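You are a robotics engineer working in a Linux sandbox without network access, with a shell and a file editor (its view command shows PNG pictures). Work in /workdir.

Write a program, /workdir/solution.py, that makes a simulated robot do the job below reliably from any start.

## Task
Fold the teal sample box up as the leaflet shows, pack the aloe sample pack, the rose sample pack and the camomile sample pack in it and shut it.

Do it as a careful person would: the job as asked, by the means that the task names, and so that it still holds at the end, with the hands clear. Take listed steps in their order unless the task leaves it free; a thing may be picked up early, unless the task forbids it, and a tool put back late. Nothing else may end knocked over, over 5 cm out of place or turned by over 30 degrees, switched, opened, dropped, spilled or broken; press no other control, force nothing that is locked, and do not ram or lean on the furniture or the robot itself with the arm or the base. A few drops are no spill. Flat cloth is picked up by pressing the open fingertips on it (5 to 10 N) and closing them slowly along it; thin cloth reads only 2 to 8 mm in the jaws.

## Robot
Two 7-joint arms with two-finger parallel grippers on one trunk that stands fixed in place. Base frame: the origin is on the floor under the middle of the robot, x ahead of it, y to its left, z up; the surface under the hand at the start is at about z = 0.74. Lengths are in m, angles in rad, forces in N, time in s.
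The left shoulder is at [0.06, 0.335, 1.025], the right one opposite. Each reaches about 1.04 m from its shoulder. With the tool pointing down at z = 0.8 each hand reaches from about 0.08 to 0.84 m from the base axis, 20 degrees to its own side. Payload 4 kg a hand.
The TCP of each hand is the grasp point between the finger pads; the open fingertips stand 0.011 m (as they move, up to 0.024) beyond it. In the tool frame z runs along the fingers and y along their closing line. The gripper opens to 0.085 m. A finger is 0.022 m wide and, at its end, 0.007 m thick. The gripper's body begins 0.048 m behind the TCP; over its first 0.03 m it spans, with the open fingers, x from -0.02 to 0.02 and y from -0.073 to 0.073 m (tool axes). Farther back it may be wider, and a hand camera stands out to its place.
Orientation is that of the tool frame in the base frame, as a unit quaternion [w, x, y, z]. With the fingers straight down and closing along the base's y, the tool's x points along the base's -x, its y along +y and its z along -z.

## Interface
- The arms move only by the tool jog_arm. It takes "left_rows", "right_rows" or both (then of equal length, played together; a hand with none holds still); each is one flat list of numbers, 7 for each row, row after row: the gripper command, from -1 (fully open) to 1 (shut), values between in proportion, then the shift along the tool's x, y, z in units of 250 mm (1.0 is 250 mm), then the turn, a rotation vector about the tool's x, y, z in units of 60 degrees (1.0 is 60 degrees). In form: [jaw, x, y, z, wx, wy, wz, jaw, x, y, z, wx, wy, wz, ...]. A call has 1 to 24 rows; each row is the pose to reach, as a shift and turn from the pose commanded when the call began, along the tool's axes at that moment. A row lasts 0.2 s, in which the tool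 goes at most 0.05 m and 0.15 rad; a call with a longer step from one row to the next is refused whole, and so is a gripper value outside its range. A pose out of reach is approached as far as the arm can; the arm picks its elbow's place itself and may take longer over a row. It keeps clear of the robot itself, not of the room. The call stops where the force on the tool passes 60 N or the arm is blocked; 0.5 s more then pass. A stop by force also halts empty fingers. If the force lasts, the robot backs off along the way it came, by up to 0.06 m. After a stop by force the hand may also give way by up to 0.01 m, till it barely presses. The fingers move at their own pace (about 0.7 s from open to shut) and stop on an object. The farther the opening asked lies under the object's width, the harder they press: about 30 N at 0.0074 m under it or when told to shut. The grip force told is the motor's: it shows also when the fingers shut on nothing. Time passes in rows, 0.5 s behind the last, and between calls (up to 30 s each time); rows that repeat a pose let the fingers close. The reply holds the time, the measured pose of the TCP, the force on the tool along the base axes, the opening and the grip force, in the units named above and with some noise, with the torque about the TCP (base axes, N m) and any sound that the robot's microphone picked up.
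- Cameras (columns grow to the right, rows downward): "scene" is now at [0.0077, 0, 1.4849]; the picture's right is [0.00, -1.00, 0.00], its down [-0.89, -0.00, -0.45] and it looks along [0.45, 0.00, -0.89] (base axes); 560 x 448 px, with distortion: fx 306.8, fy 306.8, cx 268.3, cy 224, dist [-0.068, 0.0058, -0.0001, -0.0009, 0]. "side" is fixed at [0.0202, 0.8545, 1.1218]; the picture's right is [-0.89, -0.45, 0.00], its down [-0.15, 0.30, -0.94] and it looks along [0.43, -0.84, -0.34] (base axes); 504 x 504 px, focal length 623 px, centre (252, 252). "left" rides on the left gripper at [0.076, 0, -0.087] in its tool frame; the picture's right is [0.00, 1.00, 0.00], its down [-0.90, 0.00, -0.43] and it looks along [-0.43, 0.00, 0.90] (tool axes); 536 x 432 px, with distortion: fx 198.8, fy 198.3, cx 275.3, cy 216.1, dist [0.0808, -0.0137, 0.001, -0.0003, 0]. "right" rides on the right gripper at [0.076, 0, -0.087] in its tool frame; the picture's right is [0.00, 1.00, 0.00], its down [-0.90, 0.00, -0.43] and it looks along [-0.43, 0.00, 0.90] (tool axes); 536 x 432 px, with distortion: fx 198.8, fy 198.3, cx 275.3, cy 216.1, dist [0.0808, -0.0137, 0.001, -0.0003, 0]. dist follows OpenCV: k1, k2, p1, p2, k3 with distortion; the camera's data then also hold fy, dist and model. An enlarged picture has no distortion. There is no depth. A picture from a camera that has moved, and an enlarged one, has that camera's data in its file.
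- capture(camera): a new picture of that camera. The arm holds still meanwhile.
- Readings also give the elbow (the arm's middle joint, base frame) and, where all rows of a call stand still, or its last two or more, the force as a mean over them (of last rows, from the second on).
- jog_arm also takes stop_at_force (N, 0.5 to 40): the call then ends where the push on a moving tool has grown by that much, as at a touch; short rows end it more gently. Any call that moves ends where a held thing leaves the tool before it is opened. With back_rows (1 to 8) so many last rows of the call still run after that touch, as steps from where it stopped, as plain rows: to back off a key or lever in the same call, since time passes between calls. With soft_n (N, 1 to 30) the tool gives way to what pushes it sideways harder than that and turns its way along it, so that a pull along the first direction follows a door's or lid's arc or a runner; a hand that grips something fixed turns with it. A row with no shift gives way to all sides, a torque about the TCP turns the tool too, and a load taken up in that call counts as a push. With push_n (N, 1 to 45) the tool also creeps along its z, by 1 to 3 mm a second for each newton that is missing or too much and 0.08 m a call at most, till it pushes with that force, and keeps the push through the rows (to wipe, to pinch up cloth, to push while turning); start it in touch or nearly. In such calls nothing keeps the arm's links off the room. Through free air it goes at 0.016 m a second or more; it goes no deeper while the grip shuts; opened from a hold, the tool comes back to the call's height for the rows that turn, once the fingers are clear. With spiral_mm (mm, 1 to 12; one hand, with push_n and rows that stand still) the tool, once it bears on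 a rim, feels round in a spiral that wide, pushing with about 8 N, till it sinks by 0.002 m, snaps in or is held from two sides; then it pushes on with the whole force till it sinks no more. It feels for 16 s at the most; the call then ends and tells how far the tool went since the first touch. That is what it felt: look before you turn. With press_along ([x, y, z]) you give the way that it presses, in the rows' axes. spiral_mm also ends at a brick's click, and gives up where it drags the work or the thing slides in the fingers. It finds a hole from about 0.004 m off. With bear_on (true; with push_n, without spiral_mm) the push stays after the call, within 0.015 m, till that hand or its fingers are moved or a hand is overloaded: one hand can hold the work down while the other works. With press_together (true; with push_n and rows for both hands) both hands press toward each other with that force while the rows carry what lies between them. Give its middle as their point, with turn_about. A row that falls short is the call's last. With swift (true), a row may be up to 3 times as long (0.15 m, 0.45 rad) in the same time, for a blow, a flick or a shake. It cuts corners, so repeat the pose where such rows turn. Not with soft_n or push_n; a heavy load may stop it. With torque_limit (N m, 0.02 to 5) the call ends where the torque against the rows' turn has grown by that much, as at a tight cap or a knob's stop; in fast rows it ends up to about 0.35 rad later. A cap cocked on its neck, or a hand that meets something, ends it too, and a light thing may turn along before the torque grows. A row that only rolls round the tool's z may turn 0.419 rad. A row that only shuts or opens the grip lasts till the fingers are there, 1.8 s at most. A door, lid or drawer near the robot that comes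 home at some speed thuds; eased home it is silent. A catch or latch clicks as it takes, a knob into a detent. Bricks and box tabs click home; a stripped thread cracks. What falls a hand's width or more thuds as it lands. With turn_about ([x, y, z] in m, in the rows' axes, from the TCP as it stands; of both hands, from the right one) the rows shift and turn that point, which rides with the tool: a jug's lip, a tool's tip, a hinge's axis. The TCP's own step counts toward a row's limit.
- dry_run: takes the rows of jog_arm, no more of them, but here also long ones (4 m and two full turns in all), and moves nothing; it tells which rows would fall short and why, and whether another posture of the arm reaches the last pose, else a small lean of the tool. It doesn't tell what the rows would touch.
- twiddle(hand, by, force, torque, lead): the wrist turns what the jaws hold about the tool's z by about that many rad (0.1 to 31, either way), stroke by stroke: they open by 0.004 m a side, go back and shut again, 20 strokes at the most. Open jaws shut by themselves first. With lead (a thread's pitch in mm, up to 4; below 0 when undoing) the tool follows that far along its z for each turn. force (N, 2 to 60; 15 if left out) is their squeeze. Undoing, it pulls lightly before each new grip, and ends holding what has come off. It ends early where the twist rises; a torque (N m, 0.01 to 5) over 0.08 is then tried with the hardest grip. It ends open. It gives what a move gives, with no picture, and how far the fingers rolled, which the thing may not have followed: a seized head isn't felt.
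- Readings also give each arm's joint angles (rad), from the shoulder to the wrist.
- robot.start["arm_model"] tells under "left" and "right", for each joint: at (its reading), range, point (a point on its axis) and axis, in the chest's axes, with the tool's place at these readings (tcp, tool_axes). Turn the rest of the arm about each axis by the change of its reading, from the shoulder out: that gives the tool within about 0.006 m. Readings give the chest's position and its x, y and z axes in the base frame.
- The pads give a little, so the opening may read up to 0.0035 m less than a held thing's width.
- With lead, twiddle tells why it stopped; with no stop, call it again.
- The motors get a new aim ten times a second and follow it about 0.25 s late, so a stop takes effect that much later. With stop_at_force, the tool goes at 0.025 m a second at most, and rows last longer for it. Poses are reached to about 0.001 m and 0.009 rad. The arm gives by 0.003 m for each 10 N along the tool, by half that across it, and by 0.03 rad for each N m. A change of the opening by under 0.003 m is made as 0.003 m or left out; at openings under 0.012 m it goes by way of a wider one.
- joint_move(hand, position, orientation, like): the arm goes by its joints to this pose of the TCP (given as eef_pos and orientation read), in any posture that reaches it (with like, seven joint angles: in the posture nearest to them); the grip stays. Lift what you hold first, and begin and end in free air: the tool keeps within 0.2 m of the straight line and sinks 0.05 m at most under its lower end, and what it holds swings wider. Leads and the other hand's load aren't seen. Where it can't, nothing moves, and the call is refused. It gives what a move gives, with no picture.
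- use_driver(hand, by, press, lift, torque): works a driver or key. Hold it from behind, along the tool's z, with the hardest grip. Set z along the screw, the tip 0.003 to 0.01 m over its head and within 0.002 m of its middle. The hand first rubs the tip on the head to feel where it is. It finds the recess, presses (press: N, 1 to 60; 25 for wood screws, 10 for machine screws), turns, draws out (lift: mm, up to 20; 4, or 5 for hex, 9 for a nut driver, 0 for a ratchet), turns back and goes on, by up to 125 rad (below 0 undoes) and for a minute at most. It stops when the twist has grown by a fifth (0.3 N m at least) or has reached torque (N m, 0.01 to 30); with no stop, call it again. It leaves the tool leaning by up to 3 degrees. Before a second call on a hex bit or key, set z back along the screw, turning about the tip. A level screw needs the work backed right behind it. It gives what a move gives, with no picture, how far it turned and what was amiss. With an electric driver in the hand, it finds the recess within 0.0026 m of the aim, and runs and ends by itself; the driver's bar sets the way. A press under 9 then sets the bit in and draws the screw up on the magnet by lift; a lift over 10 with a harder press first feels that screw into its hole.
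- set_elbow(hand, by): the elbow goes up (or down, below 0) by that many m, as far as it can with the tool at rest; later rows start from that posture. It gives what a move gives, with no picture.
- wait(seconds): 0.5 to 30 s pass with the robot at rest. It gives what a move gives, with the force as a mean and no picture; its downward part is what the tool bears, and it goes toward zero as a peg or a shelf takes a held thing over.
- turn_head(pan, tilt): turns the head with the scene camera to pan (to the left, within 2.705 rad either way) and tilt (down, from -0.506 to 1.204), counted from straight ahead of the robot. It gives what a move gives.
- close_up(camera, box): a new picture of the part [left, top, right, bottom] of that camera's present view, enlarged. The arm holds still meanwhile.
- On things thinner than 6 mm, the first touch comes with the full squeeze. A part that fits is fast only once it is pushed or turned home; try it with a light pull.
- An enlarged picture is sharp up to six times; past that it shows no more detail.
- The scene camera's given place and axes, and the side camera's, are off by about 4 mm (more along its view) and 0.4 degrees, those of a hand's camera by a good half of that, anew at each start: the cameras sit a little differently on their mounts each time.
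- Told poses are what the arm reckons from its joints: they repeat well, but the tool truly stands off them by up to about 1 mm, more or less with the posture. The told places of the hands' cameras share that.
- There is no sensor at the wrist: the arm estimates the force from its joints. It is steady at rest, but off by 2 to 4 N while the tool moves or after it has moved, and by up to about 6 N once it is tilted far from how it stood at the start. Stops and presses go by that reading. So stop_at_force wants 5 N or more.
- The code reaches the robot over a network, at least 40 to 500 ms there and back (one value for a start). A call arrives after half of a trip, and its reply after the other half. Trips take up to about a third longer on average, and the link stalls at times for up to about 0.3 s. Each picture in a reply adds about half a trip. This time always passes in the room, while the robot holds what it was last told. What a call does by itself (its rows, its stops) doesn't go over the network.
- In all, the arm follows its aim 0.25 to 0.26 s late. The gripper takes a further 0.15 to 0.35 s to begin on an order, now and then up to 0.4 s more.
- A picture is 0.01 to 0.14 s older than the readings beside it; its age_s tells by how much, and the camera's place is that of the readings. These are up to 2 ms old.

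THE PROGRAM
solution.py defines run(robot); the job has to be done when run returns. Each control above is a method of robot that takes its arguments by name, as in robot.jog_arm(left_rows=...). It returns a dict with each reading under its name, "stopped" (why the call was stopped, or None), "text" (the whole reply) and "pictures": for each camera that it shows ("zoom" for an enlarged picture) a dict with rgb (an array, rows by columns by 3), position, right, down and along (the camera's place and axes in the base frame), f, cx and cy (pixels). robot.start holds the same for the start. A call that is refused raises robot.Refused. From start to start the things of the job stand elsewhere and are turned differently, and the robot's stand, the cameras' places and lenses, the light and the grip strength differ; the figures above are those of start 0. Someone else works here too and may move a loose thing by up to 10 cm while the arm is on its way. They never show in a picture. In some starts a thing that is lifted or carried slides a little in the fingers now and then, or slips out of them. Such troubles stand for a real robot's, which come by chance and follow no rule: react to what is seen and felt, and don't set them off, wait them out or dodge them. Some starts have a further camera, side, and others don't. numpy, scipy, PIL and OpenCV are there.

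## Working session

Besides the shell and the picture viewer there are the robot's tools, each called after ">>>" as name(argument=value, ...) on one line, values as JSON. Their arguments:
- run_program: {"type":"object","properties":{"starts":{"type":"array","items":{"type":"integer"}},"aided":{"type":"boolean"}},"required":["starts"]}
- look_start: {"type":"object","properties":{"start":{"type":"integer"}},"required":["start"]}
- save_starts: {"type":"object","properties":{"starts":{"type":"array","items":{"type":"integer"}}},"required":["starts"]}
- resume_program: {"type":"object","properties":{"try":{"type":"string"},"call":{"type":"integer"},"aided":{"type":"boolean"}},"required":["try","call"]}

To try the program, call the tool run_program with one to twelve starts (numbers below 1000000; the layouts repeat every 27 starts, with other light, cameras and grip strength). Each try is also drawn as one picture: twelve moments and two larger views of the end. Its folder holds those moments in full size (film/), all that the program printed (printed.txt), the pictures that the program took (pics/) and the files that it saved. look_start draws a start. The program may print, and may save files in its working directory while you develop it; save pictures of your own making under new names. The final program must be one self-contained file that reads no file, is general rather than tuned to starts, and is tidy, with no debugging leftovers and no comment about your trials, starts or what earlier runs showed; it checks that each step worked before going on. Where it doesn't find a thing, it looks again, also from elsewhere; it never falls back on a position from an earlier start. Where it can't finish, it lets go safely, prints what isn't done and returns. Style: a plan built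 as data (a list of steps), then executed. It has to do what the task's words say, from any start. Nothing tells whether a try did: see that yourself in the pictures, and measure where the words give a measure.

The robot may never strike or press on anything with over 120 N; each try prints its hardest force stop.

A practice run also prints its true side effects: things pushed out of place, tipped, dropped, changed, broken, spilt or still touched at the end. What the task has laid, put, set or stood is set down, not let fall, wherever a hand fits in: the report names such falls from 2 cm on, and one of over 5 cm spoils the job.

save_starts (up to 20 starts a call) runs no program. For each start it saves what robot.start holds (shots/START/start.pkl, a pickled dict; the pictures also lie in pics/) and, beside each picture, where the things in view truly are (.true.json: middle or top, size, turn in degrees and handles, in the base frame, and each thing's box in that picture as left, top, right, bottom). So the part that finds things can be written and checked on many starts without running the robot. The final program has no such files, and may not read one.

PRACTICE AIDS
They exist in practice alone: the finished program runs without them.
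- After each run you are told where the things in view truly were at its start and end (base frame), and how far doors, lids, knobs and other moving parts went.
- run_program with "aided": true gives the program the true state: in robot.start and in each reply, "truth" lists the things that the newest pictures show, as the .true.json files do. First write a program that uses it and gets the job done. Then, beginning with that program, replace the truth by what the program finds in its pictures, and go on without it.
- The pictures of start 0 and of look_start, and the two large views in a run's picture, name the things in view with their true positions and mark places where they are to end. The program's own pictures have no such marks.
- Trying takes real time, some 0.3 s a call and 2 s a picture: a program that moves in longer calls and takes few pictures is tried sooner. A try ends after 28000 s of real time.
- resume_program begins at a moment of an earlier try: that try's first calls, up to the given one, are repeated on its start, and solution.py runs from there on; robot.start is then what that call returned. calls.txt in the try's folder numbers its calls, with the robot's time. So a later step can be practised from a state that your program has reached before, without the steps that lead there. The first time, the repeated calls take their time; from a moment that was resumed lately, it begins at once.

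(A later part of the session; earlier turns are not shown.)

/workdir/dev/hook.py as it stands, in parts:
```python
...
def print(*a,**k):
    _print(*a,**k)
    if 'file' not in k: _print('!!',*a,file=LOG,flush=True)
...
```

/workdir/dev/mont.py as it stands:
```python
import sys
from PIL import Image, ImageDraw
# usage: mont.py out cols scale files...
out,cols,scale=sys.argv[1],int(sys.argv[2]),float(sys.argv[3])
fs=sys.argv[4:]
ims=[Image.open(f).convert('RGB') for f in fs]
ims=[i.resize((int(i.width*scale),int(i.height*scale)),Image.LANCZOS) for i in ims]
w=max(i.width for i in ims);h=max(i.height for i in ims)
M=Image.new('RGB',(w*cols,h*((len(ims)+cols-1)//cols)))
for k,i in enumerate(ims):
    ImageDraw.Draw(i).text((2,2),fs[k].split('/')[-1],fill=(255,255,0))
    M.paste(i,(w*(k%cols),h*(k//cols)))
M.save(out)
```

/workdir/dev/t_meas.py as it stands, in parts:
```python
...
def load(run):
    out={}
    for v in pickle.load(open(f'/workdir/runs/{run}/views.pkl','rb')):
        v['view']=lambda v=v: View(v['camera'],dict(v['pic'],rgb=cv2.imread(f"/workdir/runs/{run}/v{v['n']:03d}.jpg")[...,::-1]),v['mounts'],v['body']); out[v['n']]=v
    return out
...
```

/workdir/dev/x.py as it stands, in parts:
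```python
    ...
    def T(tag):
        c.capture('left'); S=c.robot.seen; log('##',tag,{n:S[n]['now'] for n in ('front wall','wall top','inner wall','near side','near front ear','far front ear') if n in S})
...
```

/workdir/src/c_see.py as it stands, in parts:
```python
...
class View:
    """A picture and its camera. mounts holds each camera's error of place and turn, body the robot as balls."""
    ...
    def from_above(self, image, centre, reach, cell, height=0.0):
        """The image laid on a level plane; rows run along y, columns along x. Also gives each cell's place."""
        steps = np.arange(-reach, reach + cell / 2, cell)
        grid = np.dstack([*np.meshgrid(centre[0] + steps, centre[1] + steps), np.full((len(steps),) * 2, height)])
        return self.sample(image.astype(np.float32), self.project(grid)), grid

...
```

>>> run_program(starts=[501,529,557,585,613,642,671,701], aided=false)

```text
start 501: the program ran to its end; ended at 547 s after 282 calls; force stops 0; side effects: none; picture: runs/046_start501/film.png
truly, at the start (base frame, m): teal sample box middle [0.495, 0.142, 0.741], turned 18.0 degrees; aloe sample pack middle [0.416, -0.169, 0.752], turned -91.0 degrees; teal sample box inside top [0.494, 0.143, 0.743], turned 18.0 degrees; rose sample pack middle [0.5, -0.105, 0.752], turned -95.0 degrees; camomile sample pack middle [0.592, -0.144, 0.752], turned -103.0 degrees; teal sample box back wall middle [0.459, 0.247, 0.741], turned to -0.0 degrees (shut 90.0, open 0.0); teal sample box inner wall middle [0.547, -0.016, 0.741], turned to -0.0 degrees (shut 90.0, open 0.0); teal sample box right side middle [0.614, 0.182, 0.741], turned to 0.0 degrees (shut 90.0, open 0.0); teal sample box right back ear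 middle [0.579, 0.287, 0.741], turned to 0.0 degrees (shut 90.0, open 0.0); teal sample box wall top middle [0.539, 0.01, 0.741], turned to -0.0 degrees (shut 90.0, open 0.0); teal sample box left front ear middle [0.411, -0.005, 0.741], turned to -0.0 degrees (shut 90.0, open 0.0); teal sample box front wall middle [0.53, 0.036, 0.741], turned to -0.0 degrees (shut 90.0, open 0.0); teal sample box left side middle [0.375, 0.102, 0.741], turned to 0.0 degrees (shut 90.0, open 0.0); teal sample box left back ear middle [0.34, 0.207, 0.741], turned to 0.0 degrees (shut 90.0, open 0.0); teal sample box lid middle [0.426, 0.348, 0.741], turned to 0.0 degrees (shut 90.0, open 0.0); teal sample box right front ear middle [0.65, 0.075, 0.741], turned to -0.0 degrees (shut 90.0, open 0.0)
truly, at the end (base frame, m): teal sample box middle [0.433, 0.119, 0.741], turned 1.0 degrees; aloe sample pack middle [0.404, 0.117, 0.754]; teal sample box inside top [0.433, 0.121, 0.743], turned 1.0 degrees; rose sample pack middle [0.5, -0.105, 0.752], turned -95.0 degrees; camomile sample pack middle [0.489, 0.115, 0.754]; teal sample box lid flap middle [0.429, 0.383, 0.882], turned to 48.5 degrees (shut 90.0, open 0.0); teal sample box lid middle [0.43, 0.313, 0.816], turned to -0.5 degrees (shut 90.0, open 0.0); teal sample box right lid wing middle [0.526, 0.307, 0.833], turned to 94.0 degrees (shut 90.0, open 0.0); teal sample box left lid wing middle [0.334, 0.304, 0.833], turned to 93.2 degrees (shut 90.0, open 0.0); teal sample box wall top middle [0.434, 0.036, 0.791], turned to 84.3 degrees (shut 90.0, open 0.0); teal sample box front wall middle [0.434, 0.032, 0.766], turned to 89.4 degrees (shut 90.0, open 0.0); teal sample box inner wall middle [0.434, 0.04, 0.767], turned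 to 94.9 degrees (shut 90.0, open 0.0); teal sample box left front ear middle [0.362, 0.035, 0.766], turned to 89.6 degrees (shut 90.0, open 0.0); teal sample box right front ear middle [0.507, 0.037, 0.766], turned to 89.6 degrees (shut 90.0, open 0.0); teal sample box back wall middle [0.431, 0.226, 0.756], turned to 34.9 degrees (shut 90.0, open 0.0); teal sample box right back ear middle [0.506, 0.202, 0.766], turned to 92.5 degrees (shut 90.0, open 0.0)
truly, parts that move: teal sample box back wall turns from 90 (shut) to 0 (open) degrees: -0 at the start, -0.1 to 34.9 on the way, 34.9 at the end; teal sample box inner wall turns from 90 (shut) to 0 (open) degrees: -0 at the start, -0 to 108.6 on the way, 94.9 at the end; teal sample box right side turns from 90 (shut) to 0 (open) degrees: 0 at the start, 0 to 152.2 on the way, 89.8 at the end; teal sample box right back ear turns from 90 (shut) to 0 (open) degrees: 0 at the start, -48.6 to 150 on the way, 92.5 at the end; teal sample box wall top turns from 90 (shut) to 0 (open) degrees: -0 at the start, -0 to 98.5 on the way, 84.3 at the end; teal sample box left front ear turns from 90 (shut) to 0 (open) degrees: -0 at the start, -52.2 to 127.4 on the way, 89.6 at the end; teal sample box front wall turns from 90 (shut) to 0 (open) degrees: -0 at the start, -0 to 90.5 on the way, 89.4 at the end; teal sample box left side turns from 90 (shut) to 0 (open) degrees: 0 at the start, 0 to 153 on the way, 89.9 at the end
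Not right yet: fold the near side up
Could not pack the aloe sample pack: the aloe pack is not to be seen in the fingers
Could not pack the aloe sample pack: the aloe pack is not to be seen in the fingers
Could not pack the aloe sample pack: the aloe pack is not to be seen in the fingers
Could not pack the aloe sample pack: the aloe pack is not to be seen in the fingers
Not done: pack the aloe sample pack; pack the rose sample pack; shut the lid

start 529: the program ran to its end; ended at 539 s after 268 calls; force stops 0; side effects: none; picture: runs/046_start529/film.png
truly, at the start (base frame, m): teal sample box middle [0.408, 0.081, 0.741], turned 2.0 degrees; aloe sample pack middle [0.333, -0.244, 0.752], turned -91.0 degrees; teal sample box inside top [0.408, 0.083, 0.743], turned 2.0 degrees; rose sample pack middle [0.438, -0.191, 0.752], turned -68.0 degrees; camomile sample pack middle [0.583, -0.16, 0.752], turned -90.0 degrees; teal sample box right back ear middle [0.529, 0.197, 0.741], turned to 0.0 degrees (shut 90.0, open 0.0); teal sample box right side middle [0.534, 0.086, 0.741], turned to 0.0 degrees (shut 90.0, open 0.0); teal sample box back wall middle [0.403, 0.192, 0.741], turned to -0.0 degrees (shut 90.0, open 0.0); sample box leaflet middle [0.767, 0.199, 0.873], turned -89.0 degrees; teal sample box right lid wing middle [0.515, 0.306, 0.741], turned to 0.0 degrees (shut 90.0, open 0.0); teal sample box right front ear middle [0.538, -0.026, 0.741], turned to -0.0 degrees (shut 90.0, open 0.0); teal sample box lid middle [0.399, 0.298, 0.741], turned to 0.0 degrees (shut 90.0, open 0.0); teal sample box front wall middle [0.412, -0.03, 0.741], turned to -0.0 degrees (shut 90.0, open 0.0); teal sample box wall top middle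 [0.413, -0.058, 0.741], turned to -0.0 degrees (shut 90.0, open 0.0); teal sample box inner wall middle [0.414, -0.085, 0.741], turned to -0.0 degrees (shut 90.0, open 0.0); teal sample box left back ear middle [0.277, 0.187, 0.741], turned to 0.0 degrees (shut 90.0, open 0.0)
truly, at the end (base frame, m): teal sample box middle [0.432, 0.124, 0.741], turned 0.0 degrees; aloe sample pack middle [0.401, 0.092, 0.754]; teal sample box inside top [0.432, 0.126, 0.743], turned 0.0 degrees; rose sample pack middle [0.399, 0.166, 0.754]; camomile sample pack middle [0.489, 0.126, 0.754]; teal sample box wall top middle [0.431, 0.041, 0.791], turned to 90.2 degrees (shut 90.0, open 0.0); teal sample box front wall middle [0.431, 0.037, 0.766], turned to 89.4 degrees (shut 90.0, open 0.0); teal sample box inner wall middle [0.431, 0.045, 0.766], turned to 88.9 degrees (shut 90.0, open 0.0); teal sample box lid flap middle [0.431, 0.049, 0.767], turned to 86.1 degrees (shut 90.0, open 0.0); teal sample box back wall middle [0.432, 0.212, 0.766], turned to 87.5 degrees (shut 90.0, open 0.0); teal sample box left front ear middle [0.359, 0.041, 0.766], turned to 89.6 degrees (shut 90.0, open 0.0); teal sample box right front ear middle [0.504, 0.041, 0.766], turned to 89.6 degrees (shut 90.0, open 0.0); teal sample box left back ear middle [0.358, 0.208, 0.766], turned to 89.4 degrees (shut 90.0, open 0.0); teal sample box right back ear middle [0.506, 0.207, 0.766], turned to 89.4 degrees (shut 90.0, open 0.0); teal sample box lid middle [0.432, 0.131, 0.789], turned to 93.6 degrees (shut 90.0, open 0.0); teal sample box left lid wing middle [0.335, 0.129, 0.77], turned to 90.5 degrees (shut 90.0, open 0.0)
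truly, parts that move: teal sample box right back ear turns from 90 (shut) to 0 (open) degrees: 0 at the start, -54.2 to 151.1 on the way, 89.4 at the end; teal sample box right side turns from 90 (shut) to 0 (open) degrees: 0 at the start, 0 to 153.7 on the way, 90 at the end; teal sample box back wall turns from 90 (shut) to 0 (open) degrees: -0 at the start, -0 to 90.6 on the way, 87.5 at the end; teal sample box right lid wing turns from 90 (shut) to 0 (open) degrees: 0 at the start, -0.1 to 158.4 on the way, 89.5 at the end; teal sample box right front ear turns from 90 (shut) to 0 (open) degrees: -0 at the start, -54.2 to 126.9 on the way, 89.6 at the end; teal sample box lid turns from 90 (shut) to 0 (open) degrees: 0 at the start, -2.3 to 93.6 on the way, 93.6 at the end; teal sample box front wall turns from 90 (shut) to 0 (open) degrees: -0 at the start, -0 to 90.6 on the way, 89.4 at the end; teal sample box wall top turns from 90 (shut) to 0 (open) degrees: -0 at the start, -0 to 98.6 on the way, 90.2 at the end
Not right yet: fold the near side up
The box is folded, packed and shut.

start 557: the program ran to its end; ended at 542 s after 250 calls; force stops 0; side effects: none; picture: runs/046_start557/film.png
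truly, at the start (base frame, m): teal sample box middle [0.357, 0.067, 0.741], turned -1.0 degrees; aloe sample pack middle [0.272, -0.222, 0.752], turned -78.0 degrees; teal sample box inside top [0.357, 0.069, 0.743], turned -1.0 degrees; rose sample pack middle [0.383, -0.219, 0.752], turned -62.0 degrees; camomile sample pack middle [0.525, -0.226, 0.752], turned -106.0 degrees; teal sample box right back ear middle [0.485, 0.176, 0.741], turned to 0.0 degrees (shut 90.0, open 0.0); sample box leaflet middle [0.723, 0.091, 0.873], turned -91.0 degrees; teal sample box right side middle [0.483, 0.065, 0.741], turned to 0.0 degrees (shut 90.0, open 0.0); teal sample box right lid wing middle [0.476, 0.286, 0.741], turned to 0.0 degrees (shut 90.0, open 0.0); teal sample box back wall middle [0.359, 0.179, 0.741], turned to -0.0 degrees (shut 90.0, open 0.0); teal sample box right front ear middle [0.481, -0.047, 0.741], turned to -0.0 degrees (shut 90.0, open 0.0); teal sample box lid middle [0.36, 0.285, 0.741], turned to 0.0 degrees (shut 90.0, open 0.0); teal sample box front wall middle [0.355, -0.044, 0.741], turned to -0.0 degrees (shut 90.0, open 0.0); teal sample box wall top middle [0.355, -0.072, 0.741], turned to -0.0 degrees (shut 90.0, open 0.0); teal sample box lid flap middle [0.362, 0.386, 0.741], turned to 0.0 degrees (shut 90.0, open 0.0); teal sample box left back ear middle [0.233, 0.18, 0.741], turned to 0.0 degrees (shut 90.0, open 0.0)
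truly, at the end (base frame, m): teal sample box middle [0.431, 0.123, 0.741], turned 2.0 degrees; aloe sample pack middle [0.406, 0.083, 0.754]; teal sample box inside top [0.431, 0.125, 0.743], turned 2.0 degrees; rose sample pack middle [0.399, 0.16, 0.754]; camomile sample pack middle [0.487, 0.123, 0.754]; teal sample box wall top middle [0.434, 0.04, 0.791], turned to 88.5 degrees (shut 90.0, open 0.0); teal sample box front wall middle [0.434, 0.036, 0.766], turned to 89.4 degrees (shut 90.0, open 0.0); teal sample box inner wall middle [0.434, 0.043, 0.767], turned to 90.6 degrees (shut 90.0, open 0.0); teal sample box lid flap middle [0.434, 0.048, 0.768], turned to 86.4 degrees (shut 90.0, open 0.0); teal sample box back wall middle [0.427, 0.211, 0.766], turned to 87.5 degrees (shut 90.0, open 0.0); teal sample box left front ear middle [0.362, 0.037, 0.766], turned to 89.6 degrees (shut 90.0, open 0.0); teal sample box right front ear middle [0.506, 0.043, 0.766], turned to 89.6 degrees (shut 90.0, open 0.0); teal sample box right back ear middle [0.501, 0.209, 0.766], turned to 89.4 degrees (shut 90.0, open 0.0); teal sample box left back ear middle [0.353, 0.203, 0.766], turned to 89.4 degrees (shut 90.0, open 0.0); teal sample box lid middle [0.43, 0.13, 0.789], turned to 93.3 degrees (shut 90.0, open 0.0); teal sample box left lid wing middle [0.334, 0.123, 0.77], turned to 92.2 degrees (shut 90.0, open 0.0)
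truly, parts that move: teal sample box right back ear turns from 90 (shut) to 0 (open) degrees: 0 at the start, -57 to 152.5 on the way, 89.4 at the end; teal sample box right side turns from 90 (shut) to 0 (open) degrees: 0 at the start, 0 to 154.5 on the way, 89.9 at the end; teal sample box right lid wing turns from 90 (shut) to 0 (open) degrees: 0 at the start, 0 to 162.3 on the way, 92.1 at the end; teal sample box back wall turns from 90 (shut) to 0 (open) degrees: -0 at the start, -0 to 90.6 on the way, 87.5 at the end; teal sample box right front ear turns from 90 (shut) to 0 (open) degrees: -0 at the start, -57 to 125.9 on the way, 89.6 at the end; teal sample box lid turns from 90 (shut) to 0 (open) degrees: 0 at the start, -2.3 to 93.3 on the way, 93.3 at the end; teal sample box front wall turns from 90 (shut) to 0 (open) degrees: -0 at the start, -0 to 90.5 on the way, 89.4 at the end; teal sample box wall top turns from 90 (shut) to 0 (open) degrees: -0 at the start, -0 to 98.5 on the way, 88.5 at the end
The box is folded, packed and shut.

start 585: the program ran to its end; ended at 494 s after 275 calls; force stops 0; side effects: none; picture: runs/046_start585/film.png
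truly, at the start (base frame, m): teal sample box middle [0.467, 0.195, 0.741], turned -10.0 degrees; aloe sample pack middle [0.359, -0.168, 0.752], turned -86.0 degrees; teal sample box inside top [0.468, 0.197, 0.743], turned -10.0 degrees; rose sample pack middle [0.444, -0.119, 0.752], turned -108.0 degrees; camomile sample pack middle [0.561, -0.159, 0.752], turned -81.0 degrees; teal sample box back wall middle [0.486, 0.304, 0.741], turned to -0.0 degrees (shut 90.0, open 0.0); teal sample box left back ear middle [0.362, 0.326, 0.741], turned to 0.0 degrees (shut 90.0, open 0.0); teal sample box lid middle [0.505, 0.409, 0.741], turned to 0.0 degrees (shut 90.0, open 0.0); teal sample box left side middle [0.343, 0.217, 0.741], turned to 0.0 degrees (shut 90.0, open 0.0); teal sample box right back ear middle [0.61, 0.282, 0.741], turned to 0.0 degrees (shut 90.0, open 0.0); teal sample box left lid wing middle [0.391, 0.432, 0.741], turned to 0.0 degrees (shut 90.0, open 0.0); teal sample box right side middle [0.592, 0.173, 0.741], turned to 0.0 degrees (shut 90.0, open 0.0); teal sample box right lid wing middle [0.62, 0.392, 0.741], turned to 0.0 degrees (shut 90.0, open 0.0); teal sample box inner wall middle [0.439, 0.031, 0.741], turned to -0.0 degrees (shut 90.0, open 0.0); teal sample box front wall middle [0.448, 0.085, 0.741], turned to -0.0 degrees (shut 90.0, open 0.0); teal sample box wall top middle [0.443, 0.058, 0.741], turned to -0.0 degrees (shut 90.0, open 0.0)
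truly, at the end (base frame, m): teal sample box middle [0.429, 0.12, 0.741], turned 1.0 degrees; aloe sample pack middle [0.364, -0.171, 0.751]; teal sample box inside top [0.429, 0.121, 0.743], turned 1.0 degrees; rose sample pack middle [0.443, -0.119, 0.751]; camomile sample pack middle [0.484, 0.117, 0.754]; teal sample box lid flap middle [0.426, 0.384, 0.881], turned to 48.8 degrees (shut 90.0, open 0.0); teal sample box lid middle [0.427, 0.314, 0.816], turned to -0.4 degrees (shut 90.0, open 0.0); teal sample box right lid wing middle [0.523, 0.307, 0.833], turned to 92.3 degrees (shut 90.0, open 0.0); teal sample box left lid wing middle [0.331, 0.305, 0.833], turned to 92.7 degrees (shut 90.0, open 0.0); teal sample box wall top middle [0.429, 0.036, 0.791], turned to 86.5 degrees (shut 90.0, open 0.0); teal sample box front wall middle [0.43, 0.033, 0.766], turned to 89.4 degrees (shut 90.0, open 0.0); teal sample box inner wall middle [0.429, 0.04, 0.767], turned to 92.7 degrees (shut 90.0, open 0.0); teal sample box left front ear middle [0.357, 0.036, 0.766], turned to 89.6 degrees (shut 90.0, open 0.0); teal sample box right front ear middle [0.502, 0.037, 0.766], turned to 89.6 degrees (shut 90.0, open 0.0); teal sample box back wall middle [0.427, 0.227, 0.756], turned to 34.7 degrees (shut 90.0, open 0.0); teal sample box right back ear middle [0.502, 0.202, 0.766], turned to 93.6 degrees (shut 90.0, open 0.0)
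truly, parts that move: teal sample box back wall turns from 90 (shut) to 0 (open) degrees: -0 at the start, -0 to 34.8 on the way, 34.7 at the end; teal sample box left back ear turns from 90 (shut) to 0 (open) degrees: 0 at the start, -54.7 to 138.1 on the way, 93.1 at the end; teal sample box lid turns from 90 (shut) to 0 (open) degrees: 0 at the start, -2.4 to 13.8 on the way, -0.4 at the end; teal sample box left side turns from 90 (shut) to 0 (open) degrees: 0 at the start, 0 to 153.7 on the way, 90.3 at the end; teal sample box right back ear turns from 90 (shut) to 0 (open) degrees: 0 at the start, -45.6 to 152.3 on the way, 93.6 at the end; teal sample box left lid wing turns from 90 (shut) to 0 (open) degrees: 0 at the start, -0.2 to 162.2 on the way, 92.7 at the end; teal sample box right side turns from 90 (shut) to 0 (open) degrees: 0 at the start, 0 to 151.4 on the way, 89.9 at the end; teal sample box right lid wing turns from 90 (shut) to 0 (open) degrees: 0 at the start, -0.1 to 146.8 on the way, 92.3 at the end
Not right yet: fold the near side up
Could not pack the aloe sample pack: the aloe pack is not to be seen in the fingers
Could not pack the aloe sample pack: the aloe pack is not to be seen in the fingers
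Could not pack the aloe sample pack: the aloe pack is not to be seen in the fingers
Could not pack the aloe sample pack: the aloe pack is not to be seen in the fingers
Not done: pack the aloe sample pack; pack the rose sample pack; shut the lid

start 613: the program ran to its end; ended at 506 s after 278 calls; force stops 0; side effects: none; picture: runs/046_start613/film.png
truly, at the start (base frame, m): teal sample box middle [0.468, 0.191, 0.741], turned -15.0 degrees; aloe sample pack middle [0.379, -0.073, 0.752], turned -84.0 degrees; teal sample box inside top [0.468, 0.193, 0.743], turned -15.0 degrees; rose sample pack middle [0.486, -0.153, 0.752], turned -91.0 degrees; camomile sample pack middle [0.64, -0.032, 0.752], turned -78.0 degrees; teal sample box back wall middle [0.497, 0.299, 0.741], turned to -0.0 degrees (shut 90.0, open 0.0); teal sample box right side middle [0.59, 0.158, 0.741], turned to 0.0 degrees (shut 90.0, open 0.0); teal sample box right back ear middle [0.618, 0.265, 0.741], turned to 0.0 degrees (shut 90.0, open 0.0); teal sample box left side middle [0.346, 0.224, 0.741], turned to 0.0 degrees (shut 90.0, open 0.0); teal sample box left back ear middle [0.375, 0.331, 0.741], turned to 0.0 degrees (shut 90.0, open 0.0); teal sample box front wall middle [0.439, 0.084, 0.741], turned to -0.0 degrees (shut 90.0, open 0.0); teal sample box lid middle [0.525, 0.401, 0.741], turned to 0.0 degrees (shut 90.0, open 0.0); teal sample box wall top middle [0.431, 0.057, 0.741], turned to -0.0 degrees (shut 90.0, open 0.0); teal sample box right lid wing middle [0.637, 0.374, 0.741], turned to 0.0 degrees (shut 90.0, open 0.0); teal sample box right front ear middle [0.56, 0.05, 0.741], turned to -0.0 degrees (shut 90.0, open 0.0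); teal sample box left lid wing middle [0.413, 0.435, 0.741], turned to 0.0 degrees (shut 90.0, open 0.0)
truly, at the end (base frame, m): teal sample box middle [0.435, 0.121, 0.741], turned -2.0 degrees; aloe sample pack middle [0.406, 0.123, 0.754]; teal sample box inside top [0.435, 0.122, 0.743], turned -2.0 degrees; rose sample pack middle [0.486, -0.153, 0.752], turned -91.0 degrees; camomile sample pack middle [0.492, 0.115, 0.754]; teal sample box lid flap middle [0.444, 0.385, 0.881], turned to 48.4 degrees (shut 90.0, open 0.0); teal sample box lid middle [0.442, 0.315, 0.815], turned to -0.6 degrees (shut 90.0, open 0.0); teal sample box left lid wing middle [0.345, 0.311, 0.833], turned to 91.9 degrees (shut 90.0, open 0.0); teal sample box right lid wing middle [0.539, 0.304, 0.833], turned to 89.6 degrees (shut 90.0, open 0.0); teal sample box wall top middle [0.432, 0.037, 0.791], turned to 85.2 degrees (shut 90.0, open 0.0); teal sample box front wall middle [0.432, 0.034, 0.766], turned to 89.4 degrees (shut 90.0, open 0.0); teal sample box inner wall middle [0.432, 0.041, 0.767], turned to 93.9 degrees (shut 90.0, open 0.0); teal sample box right front ear middle [0.504, 0.035, 0.766], turned to 89.6 degrees (shut 90.0, open 0.0); teal sample box left front ear middle [0.36, 0.04, 0.766], turned to 89.6 degrees (shut 90.0, open 0.0); teal sample box back wall middle [0.439, 0.228, 0.756], turned to 34.6 degrees (shut 90.0, open 0.0); teal sample box left back ear middle [0.364, 0.205, 0.766], turned to 93.5 degrees (shut 90.0, open 0.0)
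truly, parts that move: teal sample box back wall turns from 90 (shut) to 0 (open) degrees: -0 at the start, -0 to 34.8 on the way, 34.6 at the end; teal sample box right side turns from 90 (shut) to 0 (open) degrees: 0 at the start, 0 to 152.2 on the way, 89.8 at the end; teal sample box right back ear turns from 90 (shut) to 0 (open) degrees: 0 at the start, -48.5 to 152.3 on the way, 93 at the end; teal sample box left side turns from 90 (shut) to 0 (open) degrees: 0 at the start, 0 to 150.4 on the way, 89.9 at the end; teal sample box left back ear turns from 90 (shut) to 0 (open) degrees: 0 at the start, -42.4 to 137.7 on the way, 93.5 at the end; teal sample box front wall turns from 90 (shut) to 0 (open) degrees: -0 at the start, -0 to 90.5 on the way, 89.4 at the end; teal sample box lid turns from 90 (shut) to 0 (open) degrees: 0 at the start, -2.3 to 13.6 on the way, -0.6 at the end; teal sample box wall top turns from 90 (shut) to 0 (open) degrees: -0 at the start, -0 to 98.2 on the way, 85.2 at the end
Not right yet: fold the near side up
Could not pack the aloe sample pack: the aloe pack is not to be seen in the fingers
Could not pack the aloe sample pack: the aloe pack is not to be seen in the fingers
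Could not pack the aloe sample pack: the aloe pack is not to be seen in the fingers
Could not pack the aloe sample pack: the aloe pack is not to be seen in the fingers
Not done: pack the aloe sample pack; pack the rose sample pack; shut the lid

start 642: the program ran to its end; ended at 530 s after 287 calls; force stops 0; side effects: none; picture: runs/046_start642/film.png
truly, at the start (base frame, m): teal sample box middle [0.565, 0.119, 0.741], turned -8.0 degrees; aloe sample pack middle [0.373, -0.203, 0.752], turned -77.0 degrees; teal sample box inside top [0.565, 0.121, 0.743], turned -8.0 degrees; rose sample pack middle [0.46, -0.176, 0.752], turned -86.0 degrees; camomile sample pack middle [0.63, -0.178, 0.752], turned -81.0 degrees; teal sample box left side middle [0.44, 0.136, 0.741], turned to 0.0 degrees (shut 90.0, open 0.0); teal sample box left back ear middle [0.455, 0.245, 0.741], turned to 0.0 degrees (shut 90.0, open 0.0); teal sample box left front ear middle [0.425, 0.024, 0.741], turned to -0.0 degrees (shut 90.0, open 0.0); teal sample box back wall middle [0.58, 0.229, 0.741], turned to -0.0 degrees (shut 90.0, open 0.0); teal sample box front wall middle [0.55, 0.009, 0.741], turned to -0.0 degrees (shut 90.0, open 0.0); teal sample box wall top middle [0.546, -0.019, 0.741], turned to -0.0 degrees (shut 90.0, open 0.0); teal sample box inner wall middle [0.543, -0.046, 0.741], turned to -0.0 degrees (shut 90.0, open 0.0); teal sample box left lid wing middle [0.479, 0.353, 0.741], turned to 0.0 degrees (shut 90.0, open 0.0); teal sample box lid middle [0.594, 0.334, 0.741], turned to 0.0 degrees (shut 90.0, open 0.0); teal sample box right side middle [0.69, 0.102, 0.741], turned to 0.0 degrees (shut 90.0, open 0.0); teal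 sample box right back ear middle [0.704, 0.212, 0.741], turned to 0.0 degrees (shut 90.0, open 0.0)
truly, at the end (base frame, m): teal sample box middle [0.432, 0.124, 0.741], turned 1.0 degrees; aloe sample pack middle [0.402, 0.12, 0.754]; teal sample box inside top [0.432, 0.125, 0.743], turned 1.0 degrees; rose sample pack middle [0.46, -0.176, 0.752], turned -86.0 degrees; camomile sample pack middle [0.487, 0.121, 0.754]; teal sample box lid flap middle [0.429, 0.388, 0.881], turned to 49.0 degrees (shut 90.0, open 0.0); teal sample box lid middle [0.43, 0.318, 0.815], turned to -0.5 degrees (shut 90.0, open 0.0); teal sample box right lid wing middle [0.526, 0.311, 0.833], turned to 93.1 degrees (shut 90.0, open 0.0); teal sample box left lid wing middle [0.334, 0.309, 0.833], turned to 92.4 degrees (shut 90.0, open 0.0); teal sample box wall top middle [0.433, 0.04, 0.791], turned to 86.7 degrees (shut 90.0, open 0.0); teal sample box front wall middle [0.433, 0.037, 0.766], turned to 89.4 degrees (shut 90.0, open 0.0); teal sample box inner wall middle [0.433, 0.044, 0.767], turned to 92.5 degrees (shut 90.0, open 0.0); teal sample box left front ear middle [0.361, 0.04, 0.766], turned to 89.6 degrees (shut 90.0, open 0.0); teal sample box right front ear middle [0.505, 0.041, 0.766], turned to 89.6 degrees (shut 90.0, open 0.0); teal sample box back wall middle [0.431, 0.231, 0.755], turned to 34.6 degrees (shut 90.0, open 0.0); teal sample box right back ear middle [0.505, 0.207, 0.766], turned to 91.7 degrees (shut 90.0, open 0.0)
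truly, parts that move: teal sample box left side turns from 90 (shut) to 0 (open) degrees: 0 at the start, 0 to 154.6 on the way, 90.5 at the end; teal sample box left back ear turns from 90 (shut) to 0 (open) degrees: 0 at the start, -57.9 to 153.1 on the way, 93.9 at the end; teal sample box left front ear turns from 90 (shut) to 0 (open) degrees: -0 at the start, -58 to 126.4 on the way, 89.6 at the end; teal sample box back wall turns from 90 (shut) to 0 (open) degrees: -0 at the start, -0.1 to 34.6 on the way, 34.6 at the end; teal sample box front wall turns from 90 (shut) to 0 (open) degrees: -0 at the start, -0 to 90.6 on the way, 89.4 at the end; teal sample box wall top turns from 90 (shut) to 0 (open) degrees: -0 at the start, -0 to 98.6 on the way, 86.7 at the end; teal sample box inner wall turns from 90 (shut) to 0 (open) degrees: -0 at the start, -0 to 105.9 on the way, 92.5 at the end; teal sample box left lid wing turns from 90 (shut) to 0 (open) degrees: 0 at the start, 0 to 162.2 on the way, 92.4 at the end
Not right yet: fold the near side up
Not right yet: turn the far wing up
Could not pack the aloe sample pack: the aloe pack is not to be seen in the fingers
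Could not pack the aloe sample pack: the aloe pack is not to be seen in the fingers
Could not pack the aloe sample pack: the aloe pack is not to be seen in the fingers
Could not pack the aloe sample pack: the aloe pack is not to be seen in the fingers
Not done: pack the aloe sample pack; pack the rose sample pack; shut the lid

start 671: the program ran to its end; ended at 482 s after 251 calls; force stops 0; side effects: none; picture: runs/046_start671/film.png
truly, at the start (base frame, m): teal sample box middle [0.461, 0.136, 0.741], turned -26.0 degrees; aloe sample pack middle [0.388, -0.213, 0.752], turned -68.0 degrees; teal sample box inside top [0.462, 0.137, 0.743], turned -26.0 degrees; rose sample pack middle [0.498, -0.17, 0.752], turned -68.0 degrees; camomile sample pack middle [0.677, -0.106, 0.752], turned -74.0 degrees; teal sample box back wall middle [0.51, 0.236, 0.741], turned to -0.0 degrees (shut 90.0, open 0.0); teal sample box right back ear middle [0.623, 0.18, 0.741], turned to 0.0 degrees (shut 90.0, open 0.0); teal sample box right side middle [0.575, 0.08, 0.741], turned to 0.0 degrees (shut 90.0, open 0.0); teal sample box lid middle [0.557, 0.331, 0.741], turned to 0.0 degrees (shut 90.0, open 0.0); teal sample box left back ear middle [0.397, 0.291, 0.741], turned to 0.0 degrees (shut 90.0, open 0.0); teal sample box left side middle [0.348, 0.191, 0.741], turned to 0.0 degrees (shut 90.0, open 0.0); teal sample box right lid wing middle [0.663, 0.283, 0.741], turned to 0.0 degrees (shut 90.0, open 0.0); teal sample box front wall middle [0.413, 0.036, 0.741], turned to -0.0 degrees (shut 90.0, open 0.0); teal sample box left lid wing middle [0.454, 0.385, 0.741], turned to 0.0 degrees (shut 90.0, open 0.0); teal sample box wall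 top middle [0.4, 0.011, 0.741], turned to -0.0 degrees (shut 90.0, open 0.0); teal sample box right front ear middle [0.525, -0.021, 0.741], turned to -0.0 degrees (shut 90.0, open 0.0)
truly, at the end (base frame, m): teal sample box middle [0.444, 0.128, 0.741], turned -1.0 degrees; aloe sample pack middle [0.417, 0.095, 0.754]; teal sample box inside top [0.444, 0.13, 0.743], turned -1.0 degrees; rose sample pack middle [0.415, 0.171, 0.754]; camomile sample pack middle [0.503, 0.13, 0.754]; teal sample box wall top middle [0.443, 0.045, 0.791], turned to 88.0 degrees (shut 90.0, open 0.0); teal sample box front wall middle [0.443, 0.042, 0.766], turned to 89.4 degrees (shut 90.0, open 0.0); teal sample box inner wall middle [0.443, 0.049, 0.767], turned to 91.2 degrees (shut 90.0, open 0.0); teal sample box lid flap middle [0.443, 0.053, 0.769], turned to 86.5 degrees (shut 90.0, open 0.0); teal sample box back wall middle [0.446, 0.216, 0.766], turned to 87.4 degrees (shut 90.0, open 0.0); teal sample box right front ear middle [0.515, 0.044, 0.766], turned to 89.6 degrees (shut 90.0, open 0.0); teal sample box left front ear middle [0.37, 0.046, 0.766], turned to 89.6 degrees (shut 90.0, open 0.0); teal sample box left back ear middle [0.372, 0.213, 0.766], turned to 89.4 degrees (shut 90.0, open 0.0); teal sample box right back ear middle [0.52, 0.21, 0.766], turned to 89.4 degrees (shut 90.0, open 0.0); teal sample box lid middle [0.444, 0.135, 0.79], turned to 93.2 degrees (shut 90.0, open 0.0); teal sample box left lid wing middle [0.348, 0.134, 0.771], turned to 91.2 degrees (shut 90.0, open 0.0)
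truly, parts that move: teal sample box back wall turns from 90 (shut) to 0 (open) degrees: -0 at the start, -0 to 90.6 on the way, 87.4 at the end; teal sample box right back ear turns from 90 (shut) to 0 (open) degrees: 0 at the start, -44.3 to 152.9 on the way, 89.4 at the end; teal sample box right side turns from 90 (shut) to 0 (open) degrees: 0 at the start, 0 to 151.1 on the way, 90 at the end; teal sample box lid turns from 90 (shut) to 0 (open) degrees: 0 at the start, -2.4 to 93.2 on the way, 93.2 at the end; teal sample box left back ear turns from 90 (shut) to 0 (open) degrees: 0 at the start, -44.5 to 151 on the way, 89.4 at the end; teal sample box left side turns from 90 (shut) to 0 (open) degrees: 0 at the start, 0 to 151 on the way, 89.9 at the end; teal sample box right lid wing turns from 90 (shut) to 0 (open) degrees: 0 at the start, 0 to 155.6 on the way, 87.9 at the end; teal sample box front wall turns from 90 (shut) to 0 (open) degrees: -0 at the start, -0 to 90.6 on the way, 89.4 at the end
The box is folded, packed and shut.

start 701: the program ran to its end; ended at 515 s after 269 calls; force stops 0; side effects: none; picture: runs/046_start701/film.png
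truly, at the start (base frame, m): teal sample box middle [0.484, 0.105, 0.741], turned 2.0 degrees; aloe sample pack middle [0.409, -0.161, 0.752], turned -88.0 degrees; teal sample box inside top [0.484, 0.107, 0.743], turned 2.0 degrees; rose sample pack middle [0.492, -0.164, 0.752], turned -82.0 degrees; camomile sample pack middle [0.632, -0.136, 0.752], turned -95.0 degrees; teal sample box inner wall middle [0.488, -0.061, 0.741], turned to -0.0 degrees (shut 90.0, open 0.0); teal sample box wall top middle [0.488, -0.034, 0.741], turned to -0.0 degrees (shut 90.0, open 0.0); teal sample box front wall middle [0.487, -0.006, 0.741], turned to -0.0 degrees (shut 90.0, open 0.0); teal sample box left side middle [0.358, 0.102, 0.741], turned to 0.0 degrees (shut 90.0, open 0.0); teal sample box back wall middle [0.481, 0.216, 0.741], turned to -0.0 degrees (shut 90.0, open 0.0); teal sample box left back ear middle [0.355, 0.212, 0.741], turned to 0.0 degrees (shut 90.0, open 0.0); teal sample box right front ear middle [0.613, -0.004, 0.741], turned to -0.0 degrees (shut 90.0, open 0.0); teal sample box left front ear middle [0.361, -0.011, 0.741], turned to -0.0 degrees (shut 90.0, open 0.0); teal sample box right side middle [0.61, 0.109, 0.741], turned to 0.0 degrees (shut 90.0, open 0.0); teal sample box right back ear middle [0.606, 0.219, 0.741], turned to 0.0 degrees (shut 90.0, open 0.0); teal sample box lid middle [0.478, 0.322, 0.741], turned to 0.0 degrees (shut 90.0, open 0.0)
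truly, at the end (base frame, m): teal sample box middle [0.436, 0.121, 0.741], turned 1.0 degrees; aloe sample pack middle [0.406, 0.089, 0.754]; teal sample box inside top [0.436, 0.123, 0.743], turned 1.0 degrees; rose sample pack middle [0.403, 0.162, 0.754]; camomile sample pack middle [0.493, 0.122, 0.754]; teal sample box wall top middle [0.437, 0.038, 0.791], turned to 88.3 degrees (shut 90.0, open 0.0); teal sample box front wall middle [0.437, 0.034, 0.766], turned to 89.4 degrees (shut 90.0, open 0.0); teal sample box inner wall middle [0.437, 0.042, 0.767], turned to 90.9 degrees (shut 90.0, open 0.0); teal sample box lid flap middle [0.437, 0.046, 0.768], turned to 86.4 degrees (shut 90.0, open 0.0); teal sample box back wall middle [0.435, 0.209, 0.766], turned to 87.5 degrees (shut 90.0, open 0.0); teal sample box right front ear middle [0.509, 0.039, 0.766], turned to 89.6 degrees (shut 90.0, open 0.0); teal sample box left front ear middle [0.365, 0.037, 0.766], turned to 89.6 degrees (shut 90.0, open 0.0); teal sample box right back ear middle [0.509, 0.206, 0.766], turned to 89.4 degrees (shut 90.0, open 0.0); teal sample box left back ear middle [0.361, 0.204, 0.766], turned to 89.4 degrees (shut 90.0, open 0.0); teal sample box lid middle [0.436, 0.128, 0.789], turned to 93.3 degrees (shut 90.0, open 0.0); teal sample box right lid wing middle [0.532, 0.127, 0.77], turned to 92.8 degrees (shut 90.0, open 0.0)
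truly, parts that move: teal sample box inner wall turns from 90 (shut) to 0 (open) degrees: -0 at the start, -0 to 108.3 on the way, 90.9 at the end; teal sample box wall top turns from 90 (shut) to 0 (open) degrees: -0 at the start, -0 to 98.6 on the way, 88.3 at the end; teal sample box front wall turns from 90 (shut) to 0 (open) degrees: -0 at the start, -0 to 90.6 on the way, 89.4 at the end; teal sample box left side turns from 90 (shut) to 0 (open) degrees: 0 at the start, 0 to 154.9 on the way, 89.9 at the end; teal sample box back wall turns from 90 (shut) to 0 (open) degrees: -0 at the start, -0 to 90.6 on the way, 87.5 at the end; teal sample box left back ear turns from 90 (shut) to 0 (open) degrees: 0 at the start, -59 to 152.2 on the way, 89.4 at the end; teal sample box right front ear turns from 90 (shut) to 0 (open) degrees: -0 at the start, -47 to 125.9 on the way, 89.6 at the end; teal sample box left front ear turns from 90 (shut) to 0 (open) degrees: -0 at the start, -59 to 126.3 on the way, 89.6 at the end
Not right yet: fold the near side up
The box is folded, packed and shut.
```

```bash
cd /workdir; for s in 501 585 613 642; do ls runs/046_start$s/pics | wc -l; done; ls runs/046_start585/pics | tail -4; tail -12 runs/046_start585/calls.txt | cut -c1-80; python3 dev/mont.py /tmp/m.png 2 0.8 $(for s in 501 585 613 642; do ls runs/046_start$s/pics/*right*.png | tail -1; done)
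```

```text
204
196
200
206
303_right.json
303_right.png
307_right.json
307_right.png
264 475.7 s jog_arm
265 477.1 s jog_arm
266 477.2 s capture
267 479.1 s jog_arm
268 480.2 s jog_arm
269 483.6 s jog_arm
270 485.0 s joint_move
271 486.6 s joint_move
272 488.4 s jog_arm
273 490.6 s jog_arm
274 492.0 s joint_move
275 493.5 s joint_move
```

View /tmp/m.png

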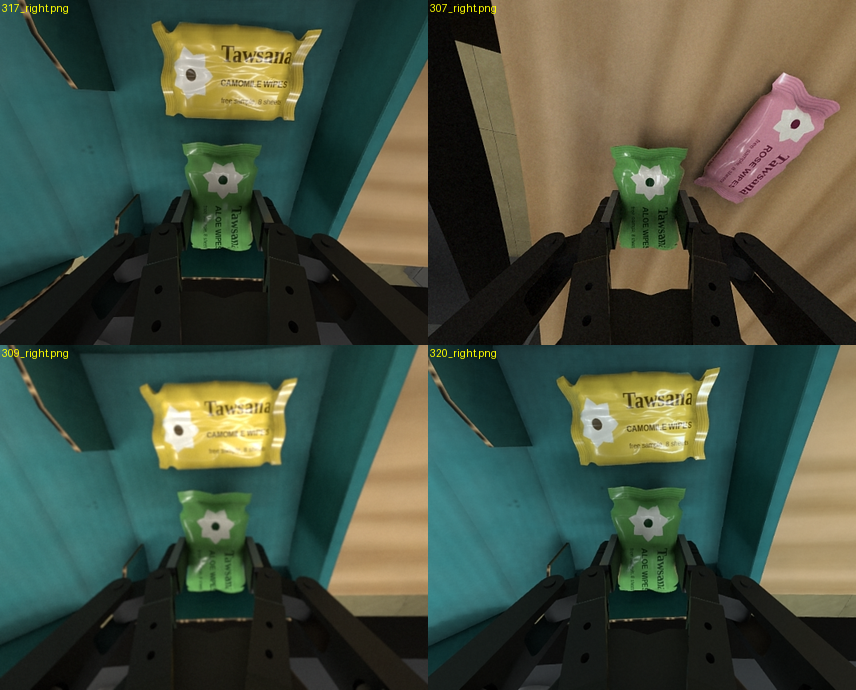

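```bash
cd /workdir && cat runs/046_start501/pics/317_right.json | tr -d ' \n' | cut -c1-600; echo; head -12 dev/t_see.py | cut -c1-200; cat > dev/t_hand.py <<'E'
# right-camera pictures of runs made with the final build
import sys,glob,json
exec(''.join(open(f).read() for f in sorted(glob.glob('/workdir/src/[a-z]_*.py'))))
def pic(f):
    d=json.load(open(f[:-4]+'.json')); d['rgb']=cv2.imread(f)[...,::-1]
    V=View('right',d,{'right':np.zeros(6)},[]); A=np.array([[0,1,0],[-.9026,0,-.4305],[-.4305,0,.9026]])
    turn=V.axes.T@A; return V,V.position-turn@(76,0,-87),turn
E
cat > /tmp/s.py <<'E'
exec(open('/workdir/dev/t_hand.py').read())
ims=[]
for s in (501,585,613,642):
    V,tcp,turn=pic(sorted(glob.glob(f'/workdir/runs/046_start{s}/pics/*right.png'))[-1])
    hue=(V.hue-V.wood_hue+180)%360-180; m=(hue>45)&(hue<112)&(V.saturation>.16)
    a,_=V.from_above(V.rgb,tcp,130,1.,tcp[2]-11); k,_=V.from_above(m*(.4+.6*(V.value>.3)),tcp,130,1.,tcp[2]-11)
    ims.append(np.vstack([a[60:200,:,::-1],np.dstack([k*255]*3)[60:200]])); print(s,V.wood_hue,tcp,[np.percentile(x[250:300,250:305],[5,50,95]).round(2) for x in (hue,V.saturation,V.value)])
cv2.imwrite('/tmp/m.png',np.hstack(ims))
E
python3 /tmp/s.py
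```

```text
{"position":[0.4804,0.1207,0.8853],"right":[0.0468,-0.9989,0.0028],"down":[-0.9025,-0.041,0.4289],"along":[-0.4283,-0.0226,-0.9034],"f":198.8,"cx":275.3,"cy":216.1,"fy":198.3,"dist":[0.0808,-0.0137,0.001,-0.0003,0],"model":"radial","age_s":0.026}

import pickle,json,glob,time,sys
exec(''.join(open(f).read() for f in sorted(glob.glob('/workdir/src/[a-d]_*.py'))))
np.set_printoptions(precision=2,suppress=True,linewidth=200)
def truth(s):
    T={}
    for f in glob.glob(f'/workdir/shots/{s}/pics/*.true.json'):
        for t in json.load(open(f))['things']: T[t['name'].replace('teal sample box','').strip() or 'box']=t
    return T
def tframe(T):
    P=[(T[n][k][:2],q) for n,k,q in [('box','centre',(0,0)),('back wall','pivot',(0,86.6)),('front wall','pivot',(0,-86.5)),('left side','pivot',(-101.6,0)),('right side','pivot',(101.6,0)),('lid','ce
    A=np.array([p for p,q in P])*1000;Q=np.array([q for p,q in P],float)
    a=(A-A.mean(0))@[1,1j];q=(Q-Q.mean(0))@[1,1j]; yaw=np.degrees(np.angle((a*q.conj()).sum()))
501 33.760292 [404.64655889 116.90897298  58.15969421] [array([69.55, 73.66, 78.66]), array([0.33, 0.47, 0.57]), array([0.2 , 0.33, 0.55])]
585 34.27424 [ 363.94512861 -168.7977897    54.79229131] [array([70.59, 73.95, 78.66]), array([0.44, 0.5 , 0.63]), array([0.16, 0.27, 0.38])]
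613 34.621914 [405.99016063 122.52230952  57.99440069] [array([68.37, 72.68, 76.42]), array([0.35, 0.48, 0.54]), array([0.23, 0.44, 0.63])]
642 38.799835 [400.15221996 119.78512547  58.26069924] [array([73.  , 76.85, 85.2 ]), array([0.31, 0.45, 0.54]), array([0.22, 0.4 , 0.61])][ WARN:0@0.398] global loadsave.cpp:1063 imwrite_ Unsupported depth image for selected encoder is fallbacked to CV_8U.
```

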